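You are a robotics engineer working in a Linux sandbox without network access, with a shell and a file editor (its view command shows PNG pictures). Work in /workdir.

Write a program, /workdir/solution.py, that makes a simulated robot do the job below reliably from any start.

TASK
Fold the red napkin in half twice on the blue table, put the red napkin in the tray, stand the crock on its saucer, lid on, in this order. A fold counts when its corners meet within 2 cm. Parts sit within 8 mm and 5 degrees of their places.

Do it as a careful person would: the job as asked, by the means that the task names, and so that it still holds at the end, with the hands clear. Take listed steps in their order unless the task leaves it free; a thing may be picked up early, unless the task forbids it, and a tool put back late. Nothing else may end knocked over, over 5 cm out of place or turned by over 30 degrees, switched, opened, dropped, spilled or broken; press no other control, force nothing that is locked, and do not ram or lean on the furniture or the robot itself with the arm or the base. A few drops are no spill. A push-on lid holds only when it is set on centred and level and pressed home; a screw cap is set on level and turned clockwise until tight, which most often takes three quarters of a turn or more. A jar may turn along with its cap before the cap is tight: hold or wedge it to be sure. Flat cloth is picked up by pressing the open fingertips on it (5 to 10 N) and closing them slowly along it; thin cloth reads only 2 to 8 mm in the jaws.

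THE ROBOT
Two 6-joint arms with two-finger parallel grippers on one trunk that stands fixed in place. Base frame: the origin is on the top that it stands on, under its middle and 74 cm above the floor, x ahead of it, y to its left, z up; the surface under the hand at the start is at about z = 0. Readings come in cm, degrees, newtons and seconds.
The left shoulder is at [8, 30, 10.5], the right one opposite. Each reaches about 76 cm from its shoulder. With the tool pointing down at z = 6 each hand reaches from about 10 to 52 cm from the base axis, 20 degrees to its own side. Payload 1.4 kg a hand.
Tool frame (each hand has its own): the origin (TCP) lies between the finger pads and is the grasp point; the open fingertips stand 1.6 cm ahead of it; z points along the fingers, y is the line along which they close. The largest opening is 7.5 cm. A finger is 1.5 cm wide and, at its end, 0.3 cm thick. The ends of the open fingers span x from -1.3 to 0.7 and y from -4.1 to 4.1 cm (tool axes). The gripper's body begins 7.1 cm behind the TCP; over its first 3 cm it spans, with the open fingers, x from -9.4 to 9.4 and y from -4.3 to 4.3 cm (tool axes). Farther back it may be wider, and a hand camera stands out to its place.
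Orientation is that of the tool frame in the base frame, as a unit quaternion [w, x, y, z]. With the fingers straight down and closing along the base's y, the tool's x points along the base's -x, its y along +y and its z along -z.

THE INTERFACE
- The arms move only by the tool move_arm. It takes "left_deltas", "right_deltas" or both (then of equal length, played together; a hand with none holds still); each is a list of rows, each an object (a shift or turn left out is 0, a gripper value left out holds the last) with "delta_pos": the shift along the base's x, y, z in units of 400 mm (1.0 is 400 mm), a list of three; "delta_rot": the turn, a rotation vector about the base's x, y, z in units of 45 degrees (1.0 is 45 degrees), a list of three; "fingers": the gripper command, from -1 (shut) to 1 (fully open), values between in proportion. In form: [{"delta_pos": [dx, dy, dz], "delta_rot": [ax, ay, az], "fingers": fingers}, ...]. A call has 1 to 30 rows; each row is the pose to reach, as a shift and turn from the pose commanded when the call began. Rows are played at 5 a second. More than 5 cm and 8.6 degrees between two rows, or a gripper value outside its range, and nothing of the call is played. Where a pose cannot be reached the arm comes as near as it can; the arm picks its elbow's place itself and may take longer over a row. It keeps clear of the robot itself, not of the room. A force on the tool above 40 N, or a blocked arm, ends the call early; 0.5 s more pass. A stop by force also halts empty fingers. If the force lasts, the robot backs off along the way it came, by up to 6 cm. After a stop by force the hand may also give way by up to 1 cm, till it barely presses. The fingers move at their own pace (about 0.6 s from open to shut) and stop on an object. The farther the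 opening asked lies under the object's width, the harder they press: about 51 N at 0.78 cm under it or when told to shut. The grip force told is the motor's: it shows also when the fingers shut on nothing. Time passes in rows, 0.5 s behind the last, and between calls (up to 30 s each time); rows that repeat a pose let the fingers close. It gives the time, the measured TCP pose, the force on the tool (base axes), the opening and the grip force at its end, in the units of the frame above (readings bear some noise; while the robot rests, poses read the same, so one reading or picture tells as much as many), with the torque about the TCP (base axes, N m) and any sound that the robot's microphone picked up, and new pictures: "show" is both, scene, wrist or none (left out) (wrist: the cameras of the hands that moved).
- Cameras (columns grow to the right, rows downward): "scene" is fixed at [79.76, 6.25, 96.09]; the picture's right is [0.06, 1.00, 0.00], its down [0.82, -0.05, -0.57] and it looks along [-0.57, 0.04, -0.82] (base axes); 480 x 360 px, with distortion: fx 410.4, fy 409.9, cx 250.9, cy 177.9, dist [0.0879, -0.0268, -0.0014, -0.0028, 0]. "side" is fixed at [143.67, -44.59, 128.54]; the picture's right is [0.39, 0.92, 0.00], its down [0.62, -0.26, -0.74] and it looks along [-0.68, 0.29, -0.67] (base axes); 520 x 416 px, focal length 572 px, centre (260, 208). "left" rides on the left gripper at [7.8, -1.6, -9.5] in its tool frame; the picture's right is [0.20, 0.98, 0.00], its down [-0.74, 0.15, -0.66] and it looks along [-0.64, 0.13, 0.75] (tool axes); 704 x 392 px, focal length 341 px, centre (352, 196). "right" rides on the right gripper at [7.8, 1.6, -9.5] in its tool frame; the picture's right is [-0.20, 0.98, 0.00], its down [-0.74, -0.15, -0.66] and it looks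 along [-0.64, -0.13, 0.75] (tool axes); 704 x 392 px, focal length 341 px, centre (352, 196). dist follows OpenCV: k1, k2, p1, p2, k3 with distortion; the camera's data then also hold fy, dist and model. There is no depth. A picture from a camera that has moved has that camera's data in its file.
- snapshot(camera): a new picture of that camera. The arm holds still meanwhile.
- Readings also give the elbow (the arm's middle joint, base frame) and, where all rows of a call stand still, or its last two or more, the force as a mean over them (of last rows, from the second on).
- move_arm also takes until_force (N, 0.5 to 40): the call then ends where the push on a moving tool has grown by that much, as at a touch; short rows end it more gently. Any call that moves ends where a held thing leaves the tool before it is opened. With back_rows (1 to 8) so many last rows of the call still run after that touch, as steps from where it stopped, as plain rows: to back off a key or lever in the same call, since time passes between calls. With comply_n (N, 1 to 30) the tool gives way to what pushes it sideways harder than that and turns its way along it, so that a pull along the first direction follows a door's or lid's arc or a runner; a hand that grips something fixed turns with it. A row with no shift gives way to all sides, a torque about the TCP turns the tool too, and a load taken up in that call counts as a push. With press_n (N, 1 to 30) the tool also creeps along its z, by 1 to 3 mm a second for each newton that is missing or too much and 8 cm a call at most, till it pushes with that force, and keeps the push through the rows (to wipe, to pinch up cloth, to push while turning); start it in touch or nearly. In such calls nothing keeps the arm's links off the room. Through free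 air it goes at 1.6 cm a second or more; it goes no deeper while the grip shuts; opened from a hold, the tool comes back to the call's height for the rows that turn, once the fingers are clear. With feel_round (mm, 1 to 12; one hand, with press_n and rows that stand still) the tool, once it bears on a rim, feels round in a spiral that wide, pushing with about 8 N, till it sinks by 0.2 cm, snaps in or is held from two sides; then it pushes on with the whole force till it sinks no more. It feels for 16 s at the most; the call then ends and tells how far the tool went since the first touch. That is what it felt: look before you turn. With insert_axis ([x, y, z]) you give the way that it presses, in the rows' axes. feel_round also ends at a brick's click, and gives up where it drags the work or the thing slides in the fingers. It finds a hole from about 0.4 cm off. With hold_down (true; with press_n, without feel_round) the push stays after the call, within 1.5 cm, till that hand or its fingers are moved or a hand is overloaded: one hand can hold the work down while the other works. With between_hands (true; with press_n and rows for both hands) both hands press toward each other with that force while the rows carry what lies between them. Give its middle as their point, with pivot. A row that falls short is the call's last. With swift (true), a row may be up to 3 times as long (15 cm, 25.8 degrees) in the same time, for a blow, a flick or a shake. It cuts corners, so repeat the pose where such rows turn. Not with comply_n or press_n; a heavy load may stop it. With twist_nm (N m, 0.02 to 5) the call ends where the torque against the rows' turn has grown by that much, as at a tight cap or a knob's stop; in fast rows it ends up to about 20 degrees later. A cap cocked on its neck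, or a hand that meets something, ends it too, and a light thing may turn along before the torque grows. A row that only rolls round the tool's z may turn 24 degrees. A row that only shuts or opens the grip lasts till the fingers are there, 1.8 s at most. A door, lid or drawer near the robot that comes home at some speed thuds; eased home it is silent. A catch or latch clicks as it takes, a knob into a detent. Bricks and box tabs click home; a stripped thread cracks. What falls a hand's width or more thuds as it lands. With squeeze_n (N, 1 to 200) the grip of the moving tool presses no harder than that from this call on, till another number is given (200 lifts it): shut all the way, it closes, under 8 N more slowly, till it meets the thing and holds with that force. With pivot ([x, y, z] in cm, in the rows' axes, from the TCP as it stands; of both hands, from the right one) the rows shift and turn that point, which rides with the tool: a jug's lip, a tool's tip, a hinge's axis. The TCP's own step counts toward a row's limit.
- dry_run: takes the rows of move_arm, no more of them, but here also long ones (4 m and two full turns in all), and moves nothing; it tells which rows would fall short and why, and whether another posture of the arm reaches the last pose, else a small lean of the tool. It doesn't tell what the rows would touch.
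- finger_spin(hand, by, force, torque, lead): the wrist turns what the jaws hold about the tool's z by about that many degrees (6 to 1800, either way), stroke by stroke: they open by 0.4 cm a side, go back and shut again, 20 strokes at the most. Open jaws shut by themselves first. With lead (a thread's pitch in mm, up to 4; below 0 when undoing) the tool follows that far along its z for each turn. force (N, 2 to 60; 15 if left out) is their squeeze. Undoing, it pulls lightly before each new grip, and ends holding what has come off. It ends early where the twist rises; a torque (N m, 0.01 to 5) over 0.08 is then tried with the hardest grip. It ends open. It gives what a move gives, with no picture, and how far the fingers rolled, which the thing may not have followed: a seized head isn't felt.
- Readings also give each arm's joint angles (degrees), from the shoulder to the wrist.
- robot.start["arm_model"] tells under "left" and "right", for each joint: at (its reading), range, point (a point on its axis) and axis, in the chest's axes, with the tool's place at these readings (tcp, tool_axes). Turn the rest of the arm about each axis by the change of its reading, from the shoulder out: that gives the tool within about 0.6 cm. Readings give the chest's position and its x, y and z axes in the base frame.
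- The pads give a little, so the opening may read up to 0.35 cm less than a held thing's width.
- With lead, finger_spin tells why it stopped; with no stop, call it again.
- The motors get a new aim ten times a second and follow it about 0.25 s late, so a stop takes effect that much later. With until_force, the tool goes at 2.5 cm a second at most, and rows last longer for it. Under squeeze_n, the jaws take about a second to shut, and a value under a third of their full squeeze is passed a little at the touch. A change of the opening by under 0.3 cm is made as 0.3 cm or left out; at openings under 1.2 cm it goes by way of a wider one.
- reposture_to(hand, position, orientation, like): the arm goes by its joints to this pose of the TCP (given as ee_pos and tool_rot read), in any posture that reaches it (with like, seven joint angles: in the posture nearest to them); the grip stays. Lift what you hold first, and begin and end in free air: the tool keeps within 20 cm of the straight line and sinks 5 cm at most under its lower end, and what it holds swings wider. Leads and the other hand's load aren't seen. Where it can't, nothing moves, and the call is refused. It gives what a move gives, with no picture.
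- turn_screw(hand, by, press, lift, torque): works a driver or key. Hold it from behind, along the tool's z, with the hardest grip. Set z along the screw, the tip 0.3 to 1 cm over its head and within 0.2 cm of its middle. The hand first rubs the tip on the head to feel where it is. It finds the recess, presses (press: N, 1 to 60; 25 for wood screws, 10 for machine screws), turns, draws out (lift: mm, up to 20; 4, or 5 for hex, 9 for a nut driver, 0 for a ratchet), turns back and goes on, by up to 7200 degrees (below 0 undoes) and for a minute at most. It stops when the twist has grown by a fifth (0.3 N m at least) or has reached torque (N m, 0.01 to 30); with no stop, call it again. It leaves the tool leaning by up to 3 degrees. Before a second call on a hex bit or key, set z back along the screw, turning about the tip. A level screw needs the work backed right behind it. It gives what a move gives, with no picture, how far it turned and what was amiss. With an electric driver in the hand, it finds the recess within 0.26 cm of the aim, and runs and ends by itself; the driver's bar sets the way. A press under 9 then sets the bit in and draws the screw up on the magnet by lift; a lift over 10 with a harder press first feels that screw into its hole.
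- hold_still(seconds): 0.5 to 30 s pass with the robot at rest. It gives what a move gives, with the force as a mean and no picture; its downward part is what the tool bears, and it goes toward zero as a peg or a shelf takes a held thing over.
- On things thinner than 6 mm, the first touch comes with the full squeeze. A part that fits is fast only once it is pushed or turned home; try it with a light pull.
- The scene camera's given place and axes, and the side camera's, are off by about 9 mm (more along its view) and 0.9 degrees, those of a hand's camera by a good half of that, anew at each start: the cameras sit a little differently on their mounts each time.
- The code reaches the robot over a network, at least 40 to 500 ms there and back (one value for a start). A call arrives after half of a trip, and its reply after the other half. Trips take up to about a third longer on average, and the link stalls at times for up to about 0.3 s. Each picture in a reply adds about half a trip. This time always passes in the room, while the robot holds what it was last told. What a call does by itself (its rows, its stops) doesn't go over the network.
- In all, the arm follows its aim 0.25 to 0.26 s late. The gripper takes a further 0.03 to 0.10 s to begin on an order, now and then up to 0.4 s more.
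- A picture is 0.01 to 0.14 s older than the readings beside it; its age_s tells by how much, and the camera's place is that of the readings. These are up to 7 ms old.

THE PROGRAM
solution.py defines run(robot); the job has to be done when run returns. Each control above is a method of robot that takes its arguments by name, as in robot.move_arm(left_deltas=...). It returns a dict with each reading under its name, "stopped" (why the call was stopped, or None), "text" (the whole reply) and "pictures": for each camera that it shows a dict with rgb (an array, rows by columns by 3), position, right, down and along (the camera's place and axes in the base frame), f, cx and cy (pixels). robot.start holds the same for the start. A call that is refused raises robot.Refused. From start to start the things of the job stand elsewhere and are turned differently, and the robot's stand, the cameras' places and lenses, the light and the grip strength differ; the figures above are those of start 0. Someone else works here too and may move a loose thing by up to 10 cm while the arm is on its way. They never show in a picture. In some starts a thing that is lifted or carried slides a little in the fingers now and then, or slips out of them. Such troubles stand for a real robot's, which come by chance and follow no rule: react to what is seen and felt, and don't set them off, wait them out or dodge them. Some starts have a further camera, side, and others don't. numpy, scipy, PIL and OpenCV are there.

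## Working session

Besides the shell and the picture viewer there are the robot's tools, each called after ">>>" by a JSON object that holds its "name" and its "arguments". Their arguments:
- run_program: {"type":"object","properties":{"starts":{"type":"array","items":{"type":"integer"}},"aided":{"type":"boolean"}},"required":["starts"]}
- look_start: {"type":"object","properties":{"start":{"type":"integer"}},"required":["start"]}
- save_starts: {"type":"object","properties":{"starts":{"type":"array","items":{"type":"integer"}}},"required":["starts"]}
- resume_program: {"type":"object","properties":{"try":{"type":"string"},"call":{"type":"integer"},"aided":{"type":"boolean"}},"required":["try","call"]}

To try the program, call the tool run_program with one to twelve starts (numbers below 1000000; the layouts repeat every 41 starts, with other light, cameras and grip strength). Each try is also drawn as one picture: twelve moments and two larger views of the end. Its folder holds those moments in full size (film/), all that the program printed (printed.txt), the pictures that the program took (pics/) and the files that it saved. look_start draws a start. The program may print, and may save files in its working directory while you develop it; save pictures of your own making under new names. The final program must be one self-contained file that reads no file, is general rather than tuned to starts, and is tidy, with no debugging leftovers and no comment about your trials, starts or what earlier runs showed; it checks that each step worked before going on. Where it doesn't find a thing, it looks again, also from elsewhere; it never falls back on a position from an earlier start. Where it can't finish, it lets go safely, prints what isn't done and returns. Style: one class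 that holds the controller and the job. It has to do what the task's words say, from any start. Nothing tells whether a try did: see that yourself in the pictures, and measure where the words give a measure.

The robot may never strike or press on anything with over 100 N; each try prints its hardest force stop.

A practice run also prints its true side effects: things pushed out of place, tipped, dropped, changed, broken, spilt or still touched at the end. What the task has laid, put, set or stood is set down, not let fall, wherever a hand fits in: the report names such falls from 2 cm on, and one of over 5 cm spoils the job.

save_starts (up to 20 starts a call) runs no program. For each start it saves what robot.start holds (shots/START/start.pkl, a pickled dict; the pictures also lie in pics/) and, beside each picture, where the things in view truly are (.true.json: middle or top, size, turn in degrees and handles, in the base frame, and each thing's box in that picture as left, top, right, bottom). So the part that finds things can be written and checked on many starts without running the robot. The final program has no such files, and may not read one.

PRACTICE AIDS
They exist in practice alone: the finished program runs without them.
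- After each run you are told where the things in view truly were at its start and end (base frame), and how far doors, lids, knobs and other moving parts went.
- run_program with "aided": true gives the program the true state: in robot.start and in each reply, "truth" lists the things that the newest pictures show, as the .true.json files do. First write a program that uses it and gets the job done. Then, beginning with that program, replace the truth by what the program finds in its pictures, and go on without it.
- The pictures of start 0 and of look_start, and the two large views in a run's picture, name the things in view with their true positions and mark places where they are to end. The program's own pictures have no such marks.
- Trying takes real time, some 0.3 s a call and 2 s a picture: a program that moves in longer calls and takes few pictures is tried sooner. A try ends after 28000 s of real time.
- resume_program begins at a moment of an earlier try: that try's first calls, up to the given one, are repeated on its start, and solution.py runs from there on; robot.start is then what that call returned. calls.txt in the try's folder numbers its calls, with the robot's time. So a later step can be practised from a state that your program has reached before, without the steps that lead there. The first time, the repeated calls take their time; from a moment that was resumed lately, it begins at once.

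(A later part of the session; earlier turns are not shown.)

```bash
cd /workdir; cat dev/p5_spread.py | head -c 29800
```

```text
    # ------------------------------------------------------------ room on the table

    def clearance(self, xy, things=STUFF):
        """Level distance from points to the nearest of these things or part of the robot's stand."""
        gaps = [distance_to(n, self.places[n], xy) for n in things] + [np.linalg.norm(xy, axis=-1) - 6]
        for hand in HANDS:
            local = np.abs(xy - BASE[hand]) - (4.5, 10)
            gaps.append(np.linalg.norm(np.maximum(local, 0), axis=-1) + np.minimum(local.max(-1), 0))
        return np.min(gaps, axis=0)

    def room(self, things):
        """The coarse map's points, and their distance from these things and the table's edge."""
        xy = plane(MAP_ORIGIN, MAP_STEP, MAP_SHAPE, 0)[..., :2]
        room = np.minimum(self.clearance(xy, things), self.inside + 1.5)
        return xy, np.where((self.inside > -1) & (xy[..., 0] > 0), room, -50).astype(np.float32)

    def margin(self, xy):
        """How far the outermost of these points lies inside the table's edge."""
        return sample(self.inside, (np.reshape(xy, (-1, 2)) - MAP_ORIGIN)[:, ::-1] / MAP_STEP + 0.5, -1).min()

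    def best_zone(self, things):
        """Merit, middle and turn of the best square among these things on which to lay the napkin out."""
        xy, room = self.room(things)
        grid = (np.indices((91, 91)) - 45.0).transpose(1, 2, 0) * MAP_STEP
        best = (-np.inf,)
        for angle in range(-50, 51, 5):
            axes = turn(UP, angle)[:2, :2]
            score = cv2.erode(room, (np.abs(grid @ axes).max(2) <= SIDE / 2).astype(np.uint8))
            score = np.minimum(score, 4) + 2 * np.minimum(score, 0)
            for hand, side in zip(HANDS, (1, -1)):
                near, far = (np.linalg.norm(xy + axes @ (u, 14 * side) - BASE[hand], axis=2) for u in (-14, 14))
                score = score - 0.1 * np.maximum(far - 46, 0) - 0.7 * np.maximum(np.maximum(near, far) - 57, 0)
                score = score - 0.25 * np.maximum(18 - near, 0)
                arm = xy + axes @ (-14, 14 * side) - BASE[hand]
                along = np.clip(-(arm @ BASE[hand]) / (arm ** 2).sum(2).clip(1), 0, 1)
                score = score - 0.4 * np.maximum(16 - np.linalg.norm(BASE[hand] + along[..., None] * arm, axis=2), 0)
            best = max(best, (score.max() - abs(angle) / 15, *xy[np.unravel_index(score.argmax(), score.shape)], angle))
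        return best

    def plan_zone(self):
        """Choose that square; the things that have to make way for it."""
        options = []
        for movable in ((), ("lid",), ("crock",), ("lid", "crock")):
            merit, *zone = self.best_zone([n for n in STUFF if n not in movable])
            options.append((merit - 4 * len(movable), zone, movable))
            if max(options)[0] > 3 - 4 * max(1, len(movable)):
                break
        merit, zone, movable = max(options)
        self.middle, self.axes = vec(*zone[:2], 0), turn(UP, zone[2])
        self.near = min(HANDS, key=lambda h: np.linalg.norm(self.middle[:2] - BASE[h]))
        self.far = OTHER[self.near]
        return movable

    def at(self, ahead, aside, z, hand):
        """A point given from the middle of that square; aside counts toward this hand's side."""
        return self.middle + self.axes @ vec(ahead, aside if hand == "left" else -aside, z)

    # ------------------------------------------------------------ handling cloth

    def hidden(self, camera):
        """Balls of the arms that stand between a camera and the table."""
        return [ball for h in HANDS for ball in body(h, self.angles(h) + self.errors[h][:6])[:6 if h == camera else None]
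                if h != camera or ball[2] < 15]

    def map_napkin(self, hands, guess, matters=None, sharp=3.2):
        """Picture the napkin, which should lie about a ring of points, till its outline is known where it matters."""
        points = plane(guess.mean(0)[:2] - CELL * CELLS / 2, CELL, (CELLS, CELLS), guess[0, 2])
        evidence = np.zeros((2, CELLS, CELLS))
        used = {h: [] for h in hands}
        wanted = guess
        for k in range(4):
            hand = min(hands, key=lambda h: np.linalg.norm(wanted.mean(0)[:2] - BASE[h]) + 12 * len(used[h]))
            used[hand].append(self.lookout(hand, wanted, 0.0, used[hand]))
            views = self.visit({hand: used[hand][-1]}, 0.0)
            if not k:
                views.append(self.look("scene"))
                self.watch(views[-1])
            for view in views:
                evidence = np.maximum(evidence, cloth_evidence(view, points, self.hidden(view["name"])))
            mask = silhouette(*evidence)
            if mask.sum() * CELL ** 2 > 30:
                edge = cv2.morphologyEx(mask, cv2.MORPH_GRADIENT, np.ones((7, 7), np.uint8)) > 0
                wanted = points[edge & (evidence.max(0) < sharp)]
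                wanted = wanted[matters(wanted[:, :2])] if matters else wanted
                if len(wanted) < 40:
                    break
        if mask.sum() * CELL ** 2 <= 30:
            raise Unfinished("the napkin is not to be seen")
        self.places["napkin"] = points[mask > 0].mean(0)
        return shape_of(points[..., :2], mask)

    def stance(self, hand, point, across, opening, other=None, askew=90, roll=0, overhang=-0.3):
        """The tool's turn for a pinch at a point, closing as nearly along a direction as it can; or None."""
        others = body(OTHER[hand], self.aimed(OTHER[hand]) if other is None else other)
        crockery = np.array([[*self.places["crock"][:2], 2, 6.5], [*self.places["lid"][:2], 0, 4.5]])
        options = []
        for step in range(0, 360, 10):
            yaw, off = heading(across) + 90 + step, abs(wrap(step, 180))
            fingers = point + np.outer((-1, 1), turn(UP, yaw)[:2, 1]) * opening / 2
            room = min(self.clearance(fingers, RIMS).min() - 1, self.margin(fingers) + overhang,
                       np.abs(distance_to("tray", self.places["tray"], fingers)).min() - 0.4)
            cost = off / 20 + abs(wrap(yaw - heading(point - BASE[hand]) - roll)) / 100 + 3 * max(0, 1.0 - room)
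            if off <= askew and room > 0.3:
                options += [(cost + abs(lean) / 15, yaw, lean) for lean in range(-30, 41, 5)]
        for cost, yaw, lean in sorted(options):
            R = tool(yaw, lean)
            low, high = (self.exactly(hand, vec(*point, z) - 1.6 * R[:, 2], R) for z in (-1, 4))
            if low is not None and high is not None and gap(low, others) > APART and gap(low[6:-1], crockery) > 0.5:
                return R
        return None

    def edge_grip(self, hand, edge, way, opening, layers=1, **options):
        """The grip with one finger on the cloth and one on the table beside its edge; or None."""
        point = edge + opening / 4 * way
        R = self.stance(hand, point, way, opening, **options)
        return None if R is None else Grip(point, dipped(R, -6.5 * (layers + 2 * math.hypot(*R[:2, 2])) / opening * way), way)

    def both(self, grip):
        """Grips for the two hands at once, by a function of a hand and the other's posture; or None."""
        grips, other = {}, REST[self.near]
        for hand in (self.far, self.near):
            grips[hand] = grip(hand, other)
            if grips[hand] is None:
                return None
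            other = self.command(hand, vec(*grips[hand].point, 1.5), grips[hand].turn)
        return grips

    def nudge(self, shifts, step=2.5, **options):
        """Shift the hands' aims, keeping what settle() has made up for."""
        ways = {}
        for hand, shift in shifts.items():
            p, R = self.true(hand, self.aimed(hand))
            ways[hand] = [(p + shift, R)]
        return self.glide(ways, step=step, **options)

    def tip(self, hand):
        p, R = self.pose(hand)
        return p + 1.6 * R[:, 2]

    def level(self, xy):
        """Height of what lies under a point: the table or the tray's floor."""
        return 0.6 if distance_to("tray", self.places["tray"], xy[:2]) < 0 else 0.0

    def press(self, grips, opening, within=0.3):
        """Set the fingertips down at each hand's point and turn, and press; how far they were sent below the touch."""
        # A leaning finger touches with its edge and slides ahead; the arm gives, which raises the finger farther from its base.
        touch = {h: vec(*(xy - 1.5 * R[:2, 2]), self.level(xy) + 0.5 * abs(R[2, 0])) for h, (xy, R, _) in grips.items()}
        turns = {h: dipped(R, 1.1 * unit(xy - BASE[h])) for h, (xy, R, _) in grips.items()}
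        above = lambda z: {h: (touch[h] + z * UP - 1.6 * R[:, 2], R) for h, R in turns.items()}
        self.swing({h: self.command(h, *self.within_reach(h, *pose)) for h, pose in above(9).items()}, {h: opening for h in grips})
        self.glide({h: [pose] for h, pose in above(2.5).items()}, step=3.0)
        self.settle(above(2.5), within, tries=2)
        if any(np.linalg.norm((self.tip(h) - touch[h])[:2]) > 1.2 for h in grips):
            self.nudge({h: 7 * UP for h in grips})
            raise Unfinished("a hand did not get to the napkin")
        depth = {h: 0.3 + 0.024 * np.linalg.norm(grip.point - BASE[h]) for h, grip in grips.items()}
        self.nudge({h: (touch[h][2] - depth[h] - self.tip(h)[2]) * UP for h in grips}, step=0.8)
        more = {h: min(0.7, (10 - self.state[h + "_force"][2]) / 8) for h in grips if self.state[h + "_force"][2] < 7}
        if more:
            self.nudge({h: -d * UP for h, d in more.items()})
        return {h: d + more.get(h, 0) for h, d in depth.items()}

    def slide(self, grips, widths, share=0.5):
        """Take the pressed fingers through these openings while the one farther into the cloth stays; where that one is."""
        tracks, spots = {}, {}
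        for hand, grip in grips.items():
            p, R = self.true(hand, self.aimed(hand))
            inner = R[:, 1] * np.sign(R[:2, 1] @ grip.way) * (1, 1, 0)
            spots[hand] = self.tip(hand) + self.jaws[hand] / 2 * inner
            q, tracks[hand] = self.aimed(hand), []
            for width in widths:
                ahead = self.posture(hand, p + share * (self.jaws[hand] - width) * inner, R)
                q = q if ahead is None or np.abs(ahead - q).max() > 6.5 else ahead
                tracks[hand].append(q)
        self.play(tracks, {h: widths for h in grips})
        return spots

    def pinch(self, grips, opening, within=0.3):
        """Press the open fingertips on the cloth, shut them slowly and lift a little; where the cloth was taken."""
        depth = self.press(grips, opening, within)
        self.holding.update(grips)
        spots = self.slide(grips, np.r_[np.linspace(opening, 1.3, math.ceil((opening - 1.3) / 1.1) + 1)[1:], 0, 0, 0])
        self.nudge({h: vec(*grip.way, 2.5 + depth[h]) for h, grip in grips.items()})
        return spots

    def holds(self, hand):
        return self.jaws[hand] == 0 and self.width(hand) > 0.04

    def let_go(self, hands, opening=4.0):
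        """Open, draw the fingers back and make sure that no cloth has stayed on them."""
        low = {h: self.pose(h) for h in hands}
        ways = {h: [(p - 4 * R[:, 2] + z * UP, R) for z in (0, 5)] for h, (p, R) in low.items()}
        self.holding.difference_update(hands)
        for attempt in range(4):
            self.hold({h: opening for h in hands})
            self.glide({h: [self.within_reach(h, *pose) for pose in ways[h]] for h in hands}, step=3.0)
            self.hold({h: 0 for h in hands})
            hands = [h for h in hands if self.holds(h)]
            if not hands:
                return
            self.glide({h: [(low[h][0] + UP, low[h][1])] for h in hands}, step=3.0)
            opening = (1.5, 7.5, 4.0, 4.0)[attempt]
        raise Unfinished("the napkin clings to a finger")

    def carry(self, ways, step=4.0, rest=0):
        """Take the fingertips that hold the napkin through these points, each with the tool's turn if the arm reaches so."""
        poses = {h: [] for h in ways}
        for stop in zip(*ways.values()):
            shift = self.leeway([(h, p - 1.6 * R[:, 2], R) for h, (p, R) in zip(ways, stop)])
            for hand, (p, R) in zip(ways, stop):
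                R = self.true(hand, self.command(hand, p + shift - 1.6 * R[:, 2], R))[1]
                poses[hand].append((p + shift - 1.6 * R[:, 2], R))
        self.glide(poses, step=step, rest=rest)
        if self.state["stopped"] or not all(map(self.holds, ways)):
            raise Unfinished("the napkin slipped out of the fingers")

    def radial(self, hand, p, lean=15):
        return tool(heading(p[:2] - BASE[hand]), lean)

    def put_down(self):
        """Lower whatever the hands may still hold of the napkin onto the table, and clear them."""
        hands = sorted(self.holding)
        idle = [h for h in HANDS if h not in hands]
        if idle:
            self.nudge({h: max(0.1, 10 - self.tip(h)[2]) * UP for h in idle})
            self.rest(*idle)
        if hands:
            if max(self.tip(h)[2] for h in hands) > 7:
                ends = {h: self.at(-5, 11, 3, h) for h in hands}
                self.glide({h: [(p + 1.6 * UP, self.radial(h, p))] for h, p in ends.items()})
            self.let_go(hands)

    # ------------------------------------------------------------ laying the napkin out

    def take(self, hand, shape, merit, inset=0.0, **options):
        """Pinch the napkin at, or so far inside, the best tip of its outline that can be got at; where it is held."""
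        for opening, layers in ((4.0, 1), (5.0, 1.8), (6.0, 2.5), (4.5, 0.7)):
            score = merit(shape.rim) + 6 * pointed(shape)
            for _ in range(12):
                tip = shape.rim[score.argmax()]
                way = inward(shape, tip)
                grip = self.edge_grip(hand, tip + inset * way, way, opening, 0 if inset else layers, **options)
                if grip:
                    break
                score[np.linalg.norm(shape.rim - tip, axis=1) < 3] -= 100
            else:
                break
            spot = self.pinch({hand: grip}, opening)[hand]
            if self.width(hand) > 0.11:
                return spot
            self.let_go([hand])
            shape = self.map_napkin([hand], ring(tip, 8, 0.3), lambda xy: np.linalg.norm(xy - tip, axis=1) < 9)
        raise Unfinished("the napkin could not be pinched")

    def stretch(self, middle, turns, span):
        """Draw the hands apart until the cloth between them is taut; the span at which it is."""
        while True:
            self.carry({h: [(middle + self.axes[:, 1] * side * span / 2, turns[h])] for h, side in zip(HANDS, (1, -1))}, rest=1)
            got = (self.tip("left") - self.tip("right")) @ self.axes[:, 1]
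            if span - got > 2.5 or span > 39.5:
                return got
            span += 4.5

    def lay_out(self, square=False):
        """Lift the napkin with both hands and lay it on the table toward the robot.

        If they hold two neighbouring corners squarely, the tools turn with the cloth, so that its edge stays straight.
        """
        def pair(ahead, z, span):
            edge = max(12, span / 2)
            return {self.far: self.at(ahead, edge, z, self.far), self.near: self.at(ahead, edge - span, z, self.far)}

        def turns(slope):
            if not square:
                return {h: self.radial(h, self.at(-5, 12, 0, h)) for h in HANDS}
            down, across = turn(self.axes[:, 1], slope) @ self.axes[:, 0], {h: self.middle - self.at(0, 1, 0, h) for h in HANDS}
            return {h: aligned(sense[h] * (across[h] - down), -UP) for h in HANDS}

        def through(*stops, **options):
            self.carry({h: [(pair(ahead, z, span)[h], turns(slope)[h]) for ahead, z, slope in stops] for h in HANDS}, **options)
        tips = {h: self.tip(h) for h in HANDS}
        sense = {h: np.sign(self.pose(h)[1][:, 0] @ (tips[OTHER[h]] - tips[h])) for h in HANDS}
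        span = np.linalg.norm((tips["left"] - tips["right"])[:2])
        raised = pair(4, 33, span - 2)
        self.carry({h: [(vec(*(0.96 * tips[h] + 0.04 * tips[OTHER[h]])[:2], 16), self.pose(h)[1]), (raised[h], turns(90)[h])]
                    for h in HANDS})
        span = self.stretch(sum(raised.values()) / 2, turns(90), span + 2) + 0.3
        deep, low = (29, 1.5) if span < 33 else (25, 3.5)
        first, last = deep - 5, -13.5
        while np.linalg.norm(pair(first, 0, span)[self.far][:2] - BASE[self.far]) > 71:
            first -= 1
        last += max(0, self.leeway([(h, p + 1.6 * UP, turns(0)[h]) for h, p in pair(last, low, span).items()])[0])
        through((first, deep + 3, 90), rest=3)
        # Unless it is to stay, the far side is drawn in further, to where it is easily pinched.
        rise = 0 if square else 2 * max(0, last + deep - 11)
        through((first - 3, deep - 1, 80), (last + 9, 8 + rise / 2, 40), (last, low + rise, 0), (last, low, 0), step=3.0)

    def lift_heap(self, hand, shape):
        """Take the napkin by a part that sticks out or, if it is folded, by its top layer, and let it hang."""
        def merit(rim):
            cramped = 3 * np.maximum(4 - np.abs(self.clearance(rim)), 0)
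            reach = np.linalg.norm(rim - BASE[hand], axis=1)
            return np.linalg.norm(rim - rim.mean(0), axis=1) - cramped - np.maximum(np.abs(reach - 36) - 16, 0)
        self.rest(OTHER[hand])
        loose, self.loose = self.loose, None
        if loose is None:
            here = self.take(hand, shape, merit)
        else:
            here = self.take(hand, shape, lambda rim: -np.linalg.norm(rim - loose, axis=1), inset=2.8)
        self.carry({hand: [(vec(*(0.8 * here + 0.2 * self.middle)[:2], 30), self.radial(hand, here))]})

    def draw_out(self, shape):
        """Let the heap hang from one hand and trail it on the table; the other hand takes the corner that hung lowest."""
        near, far = self.near, self.far
        if np.linalg.norm(shape.rim - BASE[near], axis=1).min() > 50:
            self.lift_heap(far, shape)
            self.carry({far: [(p, self.radial(far, self.middle)) for p in (self.at(0, 12, 42, far), self.at(0, -3, 4, far))]})
            self.let_go([far])
            self.rest(far)
            shape = self.map_napkin([near], ring(self.middle, 12, 0.3))
        self.lift_heap(near, shape)
        top, end = self.at(2, 24, 40, far), self.at(-4, -20, 9, far)
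        self.carry({near: [(p, self.radial(near, top)) for p in (self.at(2, 10, 45, far), top)]}, rest=3)
        self.carry({near: [(end, tool(0.6 * heading(top - end) + 0.4 * heading(end[:2] - BASE[near]), 25))]})
        way = unit((top - end)[:2])
        shape = self.map_napkin([far], ring(self.at(0, 5, 0, far), 9, 0.3), lambda xy: (xy - end[:2]) @ way > 12)
        self.take(far, shape, lambda rim: rim @ way)

    def take_next(self, shape, way):
        """With the free hand take the corner, one side's length from the held one, that lies farthest along a way."""
        held = self.tip(self.far)[:2]

        def merit(rim):
            return rim @ way - 3 * np.maximum(np.abs(np.linalg.norm(rim - held, axis=1) - 26.5) - 5, 0)
        self.take(self.near, shape, merit)

    def side_corners(self, shape, ks):
        """The tips of the outline at two corners, if they are a side's length apart with straight cloth between; else None."""
        box = corners(shape, self.axes[:, 0])
        a, b = box[list(ks)]
        along = unit(a - b)
        edge = shape.rim[np.abs((shape.rim - a) @ (-along[1], along[0])) < 8]
        if abs(np.linalg.norm(a - b) - SIDE) < 2.5 and blunt(shape, (a, b)).max() < 2.8 and ragged(edge, box) < 2 and shape.area > 550:
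            return {"left": nearest(shape.rim, a), "right": nearest(shape.rim, b)}
        return None

    def open_out(self):
        """Lay the napkin out from both hands, going from corner to corner till it hangs by one of its sides."""
        ahead = self.axes[:2, 0]
        for again in (True, True, True, False):
            self.lay_out()
            self.let_go([self.near])
            held = self.tip(self.far)[:2]
            shape = self.map_napkin([self.near], ring(self.at(6, 0, 0, self.far), 15, 0.3), lambda xy: (xy - held) @ ahead > 10)
            if not again or self.side_corners(shape, FAR):
                break
            self.take_next(shape, ahead)
        self.let_go([self.far])

    def side_grips(self, shape, tips):
        """Grips on two neighbouring corners, rolled so that the tools can turn with the cloth; or None."""
        return self.both(lambda h, other: self.edge_grip(h, tips[h], inward(shape, tips[h]), self.OPENING,
                                                         other=other, askew=50, roll=self.roll(h)))

    def roll(self, hand):
        return math.copysign(90, (self.at(0, 14, 0, hand)[:2] - BASE[hand]) @ self.axes[:2, 1])

    def take_side(self, grips):
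        """Take two neighbouring corners, one with each hand; where they are held."""
        spots = self.pinch(grips, self.OPENING, within=0.2)
        for hand in [h for h in HANDS if self.width(h) <= 0.11]:
            self.let_go([hand])
            point = grips[hand].point
            shape = self.map_napkin([hand], ring(point, 8, 0.3), lambda xy: np.linalg.norm(xy - point, axis=1) < 9)
            spots[hand] = self.take(hand, shape, lambda rim: -np.linalg.norm(rim - point, axis=1), roll=self.roll(hand))
        return spots

    def stroke(self, grips):
        """One finger of each hand holds the cloth down while the other slides out toward its edge."""
        self.rest(*[h for h in HANDS if h not in grips])
        depth = self.press(grips, 1.3)
        self.slide(grips, np.linspace(1.3, 7.0, 6)[1:], share=0.65)
        self.nudge({h: (6 + depth[h]) * UP for h in grips})

    def smooth(self, box, ks):
        """Stroke these corners flat, two at once if the hands reach."""
        def grip(hand, k, other):
            corner = box[k] + 0.7 * diagonal(box, k)
            for angle in (0, 20, -20, 40, -40):
                way = turn(UP, angle)[:2, :2] @ diagonal(box, k)
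                R = self.stance(hand, corner + 0.5 * way, way, 6.0, other, askew=10, overhang=9)
                if R is not None and self.margin(corner + 3.3 * way) > 0.8:
                    return Grip(corner + 3.5 * way, dipped(R, 1.8 * way), way)
            return None
        grips = len(ks) == 2 and self.both(lambda h, other: grip(h, ks[HANDS.index(h)], other))
        if grips:
            return self.stroke(grips)
        for k in ks:
            for hand in sorted(HANDS, key=lambda h: abs(np.linalg.norm(box[k] - BASE[h]) - 36)):
                found = grip(hand, k, REST[OTHER[hand]])
                if found:
                    self.stroke({hand: found})
                    break

    def lies_ready(self, shape, box):
        """Whether the napkin lies flat, with its far corners on the table and in reach."""
        reach = max(np.linalg.norm(box[k] - BASE[h]) for h, k in zip(HANDS, FAR))
        return np.abs(sides(box) - SIDE).max() < 1.5 and blunt(shape, box).max() < 2.6 and ragged(shape.rim, box) < 1.6 \
            and self.margin([box[k] + 2.5 * diagonal(box, k) for k in FAR]) > 0 and reach < 71

    def spread(self):
        """Lay the napkin out flat; its corners then, and grips on the near two."""
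        guess, order, strokes = ring(self.places["napkin"], 11, 0.3), [FAR, NEAR], 0
        for _ in range(16):
            shape = self.map_napkin(HANDS, guess)
            if self.disturbed:
                self.make_room()
                continue
            box, guess = corners(shape, self.axes[:, 0]), ring(self.middle, 19, 0.3)
            tips = {ks: self.side_corners(shape, ks) for ks in order}
            grips = {ks: tips[ks] and self.side_grips(shape, tips[ks]) for ks in order}
            if grips[NEAR] and self.lies_ready(shape, box):
                curled = blunt(shape, box) > vec(0.6, 1.2, 1.2, 0.6) + (0, 0.4, 9)[strokes]
                if not curled.any():
                    return box, grips[NEAR]
                for ks in (FAR, NEAR):
                    self.smooth(box, [k for k in ks if curled[k]])
                strokes += 1
                continue
            strokes = 0
            if any(grips.values()):
                order.sort(key=lambda ks: not grips[ks])
                self.take_side(grips[order[0]])
                self.lay_out(square=True)
                self.let_go(HANDS, 3.0)
                order.reverse()
                continue
            if shape.area > 650:
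                across = unit((self.at(0, -1, 0, self.far) - self.middle)[:2])
                self.rest(self.near)
                self.take(self.far, shape, lambda rim: rim @ (0.5 * self.axes[:2, 0] - across))
                self.take_next(shape, across)
            else:
                self.draw_out(shape)
            self.open_out()
            order = [FAR, NEAR]
        raise Unfinished("the napkin would not lie flat")
```

```bash
cd /workdir; cat dev/p5_spread.py | tail -c +29801; cat dev/p6_fold.py dev/p7_crock.py dev/p8_job.py dev/main.py
```

```text
    # ------------------------------------------------------------ folding

    OPENING, ROUTE, HEIGHT = 4.0, None, 2.3

    def drawn(self, before, ends):
        """Where two corners have got to since a picture of the scene; None if they are not seen."""
        after = self.look("scene")
        found = [drift(before, after, p) for p in ends]
        fit, shift = max(found, key=lambda f: f[0])
        return None if fit < 0.8 else ends + [s if f > 0.8 and np.linalg.norm(s - shift) < 1.9 else shift for f, s in found]

    def carry_over(self, spots, before, starts, ends, short):
        """Carry the side between the corners starts, pinched at these spots, over to that between the ends.

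        The ends lay there in the picture before. Each spot is let go above its mirror image, or so much short of it.
        """
        def goals(now):
            offsets = [square_to(starts, way) @ (spots[h][:2] - starts[k]) for k, h in enumerate(hands)]
            return {h: now[k] + (offsets[k] * (1, -1) - (0, short)) @ square_to(now, way) for k, h in enumerate(hands)}

        def poses(hand, goal, stops):
            """The tool's x turns over with the cloth, but is kept from standing steeply."""
            start, x = spots[hand][:2], first[hand]
            half, level = np.linalg.norm(goal - start) / 2, np.sign(x @ axis) * abs(x[:2] @ way) ** 3 * axis
            return [(vec(*(start + s * (goal - start)), max(z * half, self.HEIGHT)),
                     aligned(turn(axis, slope) @ x + math.sin(math.radians(slope)) * level, turn(axis, 30 * s) @ -UP))
                    for s, z, slope in stops]
        hands = [h for h in HANDS if h in spots]
        way = square_to(starts + ends, ends.mean(0) - starts.mean(0))[1]
        axis = np.cross(UP, vec(*way, 0))
        first = {h: unit(self.pose(h)[1][:, 0] * (1, 1, 0)) for h in hands}
        now = self.drawn(before, ends)
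        if now is None:
            raise Unfinished("the napkin has left its place")
        self.carry({h: poses(h, goal, ((0.2, 0.45, 60), (0.5, 0.9, 90))) for h, goal in goals(now).items()}, step=2.2)
        later = self.drawn(before, ends)
        now = now if later is None else later
        ways = {h: poses(h, goal, ((0.75, 0.52, 120), (0.9, 0.25, 155), (1, 0, 180))) for h, goal in goals(now).items()}
        self.carry(ways, step=2.2)
        turns = {h: self.true(h, self.aimed(h))[1] for h in hands}
        self.settle({h: (ways[h][-1][0] - 1.6 * R[:, 2], R) for h, R in turns.items()}, tries=2)
        self.release(hands)
        return now

    def release(self, hands):
        self.let_go(hands, 3.0)

    def folded(self, middle, ahead, length, height):
        """The outline and the corners of the folded napkin."""
        shape = self.map_napkin(HANDS, ring(middle, 0.4 * length + 4, height), sharp=6.0)
        return shape, corners(shape, ahead)

    def check(self, shape, box, length):
        if np.abs(sides(box) - (SIDE / 2, length, SIDE / 2, length)).max() > 1.3 or ragged(shape.rim, box) > 1.0:
            raise Unfinished("the napkin's corners do not meet")

    def fold_once(self, box, grips):
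        """Carry the near corners of the flat napkin over to the far ones; its corners then."""
        way = unit(box[0] + box[3] - box[1] - box[2])
        middle = box.mean(0) + SIDE / 4 * way
        self.rest(*HANDS)
        before = self.look("scene")
        self.carry_over(self.take_side(grips), before, box[list(NEAR)], box[list(FAR)], 0.3 * self.HEIGHT)
        self.loose = box[FAR[HANDS.index(self.near)]]
        shape, box = self.folded(middle, way, SIDE, 0.6)
        self.check(shape, box, SIDE)
        return box

    def second_folds(self, box, shifts):
        """Ways to fold the doubled napkin after shifting it, best first: shift, hand, grip, and the corners of both ends."""
        def strain(hand, point):
            return max(0, abs(np.linalg.norm(point - BASE[hand]) - 33) - 9)
        options, taker = [], self.nearer_hand("tray")
        for n, shift in enumerate(shifts):
            edge = border(box + shift)
            passing = min(self.clearance(border(box + s * shift)).min() for s in (0.25, 0.5, 0.75, 1))
            if not shift.any() or passing > min(0.5, self.clearance(border(box)).min() - 1) and self.margin(edge) > 0:
                cost = 3 * max(0, 3.5 - self.clearance(edge).min()) + 0.1 * np.linalg.norm(shift) + 2 * shift.any()
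                for ks in ([0, 1, 3, 2], [3, 2, 0, 1]):
                    start, end = (box[ks] + shift).reshape(2, 2, 2)
                    cramped = max(0, 3 - min(self.clearance(end[0]), self.margin(end[0])))
                    onward = strain(taker, end[0]) + 0.2 * np.linalg.norm(end[0] - self.places["tray"][:2]) + 3 * cramped
                    options += [(cost + strain(h, start.mean(0)) + strain(h, end.mean(0)) + onward, n, h, ks) for h in HANDS]
        for _, n, hand, ks in sorted(options)[:60]:
            start, end = (box[ks] + shifts[n]).reshape(2, 2, 2)
            way, rested = square_to(start, end[0] - start[0])[1], REST[OTHER[hand]]
            grip = self.edge_grip(hand, start.mean(0), way, 6.0, 2, other=rested, askew=10)
            if grip and self.stance(hand, end.mean(0) - 4 * way, way, 3.0, rested, askew=10) is not None:
                yield shifts[n], hand, grip, start, end

    def shove(self, box, shift):
        """Slide the folded napkin over the table with the fingertips; by how much."""
        point, across = box.mean(0) + 2.5 * unit(shift), unit(box[0] - box[3])
        for hand in sorted(HANDS, key=lambda h: np.linalg.norm(point - BASE[h])):
            R = self.stance(hand, point, across, 7.5, REST[OTHER[hand]], askew=30)
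            if R is not None:
                self.rest(OTHER[hand])
                depth = self.press({hand: Grip(point, R, across)}, 7.5)[hand]
                self.nudge({hand: vec(*shift, 0)}, step=1.2)
                self.nudge({hand: (7 + depth) * UP})
                self.loose = self.loose + shift
                return shift
        return 0 * shift

    def fold_again(self, box):
        """Carry one end of the doubled napkin over to the other; the corners then, the open one first."""
        axes = square_to(box[[0, 3]], box[0] - box[1])
        shifts = [vec(aside, -ahead) @ axes for ahead in range(0, 17, 2) for aside in range(-8, 9, 2)]
        shift = next(self.second_folds(box, shifts), [np.zeros(2)])[0]
        if shift.any():
            box = self.folded(box.mean(0) + self.shove(box, shift), axes[1], SIDE, 0.6)[1]
        self.smooth(box, FAR)
        box = self.folded(box.mean(0), box[0] - box[1], SIDE, 0.6)[1]
        _, hand, grip, start, end = next(self.second_folds(box, [np.zeros(2)]), [None] * 5)
        if hand is None:
            raise Unfinished("the doubled napkin is out of reach")
        self.rest(*HANDS)
        before = self.look("scene")
        spots = self.pinch({hand: grip}, 6.0, within=0.15)
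        if self.width(hand) <= 0.11:
            raise Unfinished("the doubled napkin could not be pinched")
        end = self.carry_over(spots, before, start, end, 0.0)
        return self.tidied(end.mean(0) - SIDE / 4 * grip.way, end[0], 1.0)

    def quartered(self, middle, corner, height):
        """The outline and the corners of the twice folded napkin, the open one first."""
        shape, box = self.folded(middle, corner - middle, SIDE / 2, height)
        box = np.roll(box, -np.linalg.norm(box - corner, axis=1).argmin(), 0)
        self.loose = box[0]
        return shape, box

    def tidied(self, middle, corner, height):
        """Stroke the open corner of the twice folded napkin flat and check the folds; its corners."""
        self.smooth(self.quartered(middle, corner, height)[1], [0])
        shape, box = self.quartered(middle, corner, height)
        self.check(shape, box, SIDE / 2)
        return box

    def to_tray(self, box):
        """Take the folded napkin by its four corners together and lay it in the middle of the tray."""
        hand = min(HANDS, key=lambda h: max(np.linalg.norm(p[:2] - BASE[h]) for p in (box[0], self.places["tray"])))
        for _ in range(3):
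            grip = self.edge_grip(hand, box[0], diagonal(box, 0), 6.0, 3, other=REST[OTHER[hand]], askew=20)
            if grip:
                break
            shift = self.shove(box, 5 * unit(self.middle[:2] - box[0]))
            box = self.quartered(box.mean(0) + shift, box[0] + shift, 1.0)[1]
        else:
            raise Unfinished("the folded napkin is out of reach")
        self.rest(OTHER[hand])
        self.locate("tray", hand)
        tray = self.places["tray"]
        middle, out = vec(*tray[:2], self.level(tray)), vec(*-grip.way, 0)
        spot = self.pinch({hand: grip}, 6.0)[hand] * (1, 1, 0)
        if self.width(hand) <= 0.11:
            raise Unfinished("the folded napkin could not be pinched")
        R, passed = self.pose(hand)[1], np.linspace(box.mean(0), tray[:2], 20)
        hang = self.ROUTE == "hang" or self.clearance(passed, RIMS).min() < 8 or unit(middle - spot) @ out < -0.2
        ways = [turn(UP, tray[2] + 45 + 90 * k)[:, 0] for k in range(4)]
        upright = lambda way: tool(heading(R[:, 1]) - 90 + heading(way) - heading(out))
        rolled = lambda way: abs(joints(hand, middle + 7 * way + 3 * UP, upright(way))[5])
        way = max(ways, key=lambda w: w @ (out + (not hang) * unit(middle - spot)) - max(0, rolled(w) - 105) / 20)
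        end, slanted = middle + 6.6 * way, turn(np.cross(UP, way), 30) @ upright(way)
        if hang:
            top = end - 18 * way
            self.carry({hand: [(spot - 5 * out + 14 * UP, R), (spot - 5 * out + 28 * UP, R)]}, step=3.0)
            self.carry({hand: [(top + 28 * UP, upright(way)), (top + 19 * UP, upright(way))]}, step=3.0, rest=3)
            self.carry({hand: [(end + s * (top - end) + (2.7 + 15.3 * s ** 1.15) * UP, slanted) for s in (0.75, 0.5, 0.25, 0)]}, step=2.2)
        else:
            via = end - min(16, 0.5 * np.linalg.norm(end - spot)) * way
            self.carry({hand: [(spot + 3 * out + 7.5 * UP, R), (via + 7 * UP, slanted),
                               (end - 6 * way + 5 * UP, slanted), (end + 2.7 * UP, slanted)]}, step=2.2)
        self.release([hand])
        box = self.tidied(middle[:2], (middle + 11 * way)[:2], 1.6)
        if distance_to("tray", tray, box).max() > -0.6:
            raise Unfinished("the napkin did not get into the tray")
        return box

    # ------------------------------------------------------------ the crockery

    def locate(self, name, hand):
        """Measure from close by where a rigid thing stands, looking for it if it has left its place; the picture that shows it."""
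        used, views = [], []
        for _ in range(6):
            place = self.places[name]
            used.append(self.lookout(hand, outline(name, place)[::4], 0.0, used))
            views += self.visit({hand: used[-1]}, 0.0)
            found = measure(views[-1:], name, place)
            if found is not None and np.linalg.norm(found[:2] - place[:2]) < 1.5:
                self.places[name] = found
                return views[-1]
            if found is None:
                views.append(self.look("scene"))
                found = self.spotted(views, name)
            if found is not None:
                self.places[name] = found
            elif len(used) == 3:
                self.search(name)
        raise Unfinished(f"the {name} is not to be seen")

    def grasp(self, name, hand, side, lean, yaw, place):
        """The tool's pose on the crock's rim or the lid's knob, when its foot is at a place."""
        aside, height, depth = GRASPS[name][:3]
        R = tool(heading(place[:2] - BASE[hand]) + yaw, lean)
        # The fingers widen to one side, and the crock's round wall centres itself on them.
        wider = abs(aside) / 5 * (0.82 - lean / 40) * unit(R[:, 0] * (1, 1, 0))
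        return place + height * UP + side * aside * R[:, 1] - depth * R[:, 2] + wider, R

    def way_over(self, name, hand, start, goal):
        """A way round the arm's base from above one place to above another, just high enough to pass the other things."""
        polar = [(np.linalg.norm(p[:2] - BASE[hand]), heading(p[:2] - BASE[hand])) for p in (start, goal)]
        count = 2 + int(np.linalg.norm(goal[:2] - start[:2]) / 2.5)
        way = np.array([vec(*BASE[hand], 0) + r * turn(UP, a)[:, 0] for r, a in np.linspace(*polar, count)])
        for other in STUFF:
            if other != name:
                top = self.places[other][2] + SIZES[other][1] if other in SIZES else TRAY[1]
                passing = distance_to(other, self.places[other], way[:, :2]) < SIZES[name][0] + 3.5
                way[:, 2] = np.maximum(way[:, 2], top * passing)
        return way + 1.8 * UP

    def plan_move(self, name, start, goal):
        """Hand, side of the rim, lean and first and last yaw with which a thing gets to a goal upright; or None."""
        others = [[*self.places[n][:2], self.places[n][2] + z, r] for n, z, r in (("crock", 2, 6.5), ("lid", 0, 4.5))
                  if n != name and np.linalg.norm(self.places[n][:2] - start[:2]) > 3]

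        def fits(yaw, place):
            balls = self.exactly(hand, *self.grasp(name, hand, side, lean, yaw, place), margin=2.5)
            return balls is not None and gap(balls, rested) > APART and (not others or gap(balls[6:-1], np.array(others)) > 0.3)
        for hand in sorted(HANDS, key=lambda h: max(np.linalg.norm(p[:2] - BASE[h]) for p in (start, goal))):
            rested, way = body(OTHER[hand], REST[OTHER[hand]]), self.way_over(name, hand, start, goal)
            for lean in (0, 5, 10, 15, 20, 25, 30, 35, 40, 45, -10, -20):
                options = []
                for side in (1, -1):
                    first, last = ([yaw for yaw in range(-100, 101, 20) if all(fits(yaw, p + z * UP) for z in (-1, 4))]
                                   for p in (start, goal))
                    options += [(abs(a - b) + abs(a) + abs(b), side, a, b) for a in first for b in last]
                for _, side, a, b in sorted(options)[:40]:
                    if all(map(fits, np.linspace(a, b, len(way)), way)):
                        return hand, side, lean, a, b
        return None

    def move(self, name, goal, base=None):
        """Take the crock or the lid and set its foot down at a goal, perhaps on a base; False if it was missed or lost."""
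        plan = self.plan_move(name, self.places[name], goal)
        if plan is None:
            raise Unfinished(f"the {name} cannot be reached")
        hand, side, lean, first, last = plan
        opening, thinnest = GRASPS[name][3:]
        pose = lambda place, yaw=first: self.grasp(name, hand, side, lean, yaw, place)
        held = lambda: self.holds(hand) and self.width(hand) > thinnest
        start, placed = self.places[name], False
        self.swing({OTHER[hand]: REST[OTHER[hand]], hand: self.command(hand, *self.within_reach(hand, *pose(start + 9 * UP)))},
                   {hand: opening})
        self.glide({hand: [pose(start + 4.2 * UP)]}, step=2.5)
        self.settle({hand: pose(start + 4.2 * UP)}, tries=2)
        seen = measure([self.look(hand)], name, start)
        if not self.watch(self.look("scene")) and (seen is None or np.linalg.norm(seen - start) < 1.5):
            start = start if seen is None else seen
            self.settle({hand: pose(start + 4.2 * UP)})
            if self.nudge({hand: -4.2 * UP}, step=1.0):
                self.settle({hand: pose(start)}, tries=2)
                self.hold({hand: 0}, 2)
        if held():
            way = self.way_over(name, hand, start, goal)
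            self.glide({hand: [pose(way[0])]}, step=1.5)
            self.settle({hand: pose(way[0])}, within=0.4, tries=2)
            sag = (self.true(hand, self.aimed(hand))[0][2] - self.pose(hand)[0][2]) * UP
            poses = [pose(p + sag, yaw) for p, yaw in zip(way, np.linspace(first, last, len(way)))]
            if held() and self.glide({hand: poses[1:]}, step=2.2) and held():
                if base and self.watch(self.look("scene"), [base]):
                    goal = vec(*self.places[base][:2], goal[2])
                    self.glide({hand: [pose(vec(*goal[:2], way[-1][2]) + sag, last)]}, step=2.2)
                self.set_down(name, hand, lambda place: pose(place, last), goal, way[-1][2])
                self.places[name], placed = np.array(goal), True
        self.hold({hand: opening})
        self.nudge({hand: 4 * UP})
        p, R = self.pose(hand)
        self.glide({hand: [self.within_reach(hand, p + 5 * UP, R)]})
        return placed

    def set_down(self, name, hand, pose, goal, height):
        """From above the goal: see how the thing sits in the fingers, centre it and lower it till it stands."""
        over = goal + 1.6 * UP
        self.nudge({hand: (over[2] - height) * UP}, step=1.0)
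        self.settle({hand: pose(over)})
        seen = measure([self.look(hand)], name, over + self.pose(hand)[0] - pose(over)[0])
        if seen is not None and (1.2 if name == "crock" else 0) < np.linalg.norm(seen - over) < 2.5:
            self.settle({hand: (self.pose(hand)[0] + (over - seen) * (1, 1, 0), pose(over)[1])}, within=0.1)
        self.nudge({hand: -2.5 * UP}, step=0.4, rest=1)

    def nearer_hand(self, name):
        return min(HANDS, key=lambda h: np.linalg.norm(self.places[name][:2] - BASE[h]))

    def stack(self, name, base, rise):
        """Set one thing centred on another, its foot so much higher."""
        for _ in range(6):
            if np.linalg.norm((self.places[name] - self.places[base])[:2]) > 5:
                self.locate(base, self.nearer_hand(base))
                self.locate(name, self.nearer_hand(name))
            goal = self.places[base] + rise * UP
            if self.plan_move(name, self.places[name], goal) is None:
                reach = lambda xy: np.linalg.norm(xy - BASE[self.nearer_hand(base)], axis=2)
                self.park(name, lambda xy: np.abs(reach(xy) - 38), goal)
                self.locate(name, self.nearer_hand(name))
            placed = self.move(name, goal, base)
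            view = self.locate(name, self.nearer_hand(name))
            under = measure([view], base, self.places[base]) if base == "saucer" else None
            if under is not None and np.linalg.norm(under - self.places[base]) < 2:
                self.places[base] = under
            if placed and np.linalg.norm((self.places[name] - self.places[base])[:2]) < 0.5:
                return
        raise Unfinished(f"the {name} is not centred on the {base}")

    def park(self, name, cost, goal=None):
        """Stand the crock or the lid at a free place of little cost, from which it gets on to a goal if one is given."""
        xy, room = self.room([n for n in STUFF if n != name])
        cost = cost(xy) + 0.3 * np.linalg.norm(xy - self.places[name][:2], axis=2) + 6 * np.maximum(SIZES[name][0] + 3 - room, 0)
        free = [vec(*p, 0) for p in xy.reshape(-1, 2)[np.argsort(cost.ravel())[:3000:40]]]
        for _ in range(4):
            self.locate(name, self.nearer_hand(name))
            place = next((p for p in free if self.plan_move(name, self.places[name], p)
                          and (goal is None or self.plan_move(name, p, goal))), None)
            if place is None or self.move(name, place):
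                return

    def make_way(self, name):
        """Stand the crock or the lid clear of the napkin and of where that is to be laid out."""
        def cost(xy):
            beside = np.abs((xy - self.middle[:2]) @ self.axes[:2, :2]).max(2) - SIDE / 2 - 3
            apart = np.linalg.norm(xy - self.places["napkin"][:2], axis=2) - 11
            return 6 * np.maximum(SIZES[name][0] + 3 - np.minimum(beside, apart), 0)
        self.park(name, cost)

    # ------------------------------------------------------------ the job

    def prepare(self):
        self.survey()
        self.make_room()

    def make_room(self):
        for name in self.plan_zone():
            self.make_way(name)
        self.disturbed = False

    def napkin(self, attempts=7):
        """Fold the napkin twice and put it in the tray; from the beginning again if a check fails."""
        for left in reversed(range(attempts)):
            try:
                return self.to_tray(self.fold_again(self.fold_once(*self.spread())))
            except Unfinished:
                self.put_down()
                if not left:
                    raise
                self.search("napkin")

    def do(self):
        steps = [("finding the things", self.prepare),
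                 ("folding the napkin and putting it in the tray", self.napkin),
                 ("standing the crock on its saucer", lambda: self.stack("crock", "saucer", WELL)),
                 ("putting the lid on", lambda: self.stack("lid", "crock", SEAT))]
        try:
            while steps:
                steps[0][1]()
                steps.pop(0)
        except Unfinished as trouble:
            print(f"Stopped: {trouble}. Not done: {'; '.join(name for name, _ in steps)}.")
            self.put_down()
        self.swing(REST)


def run(robot):
    Job(robot).do()
```

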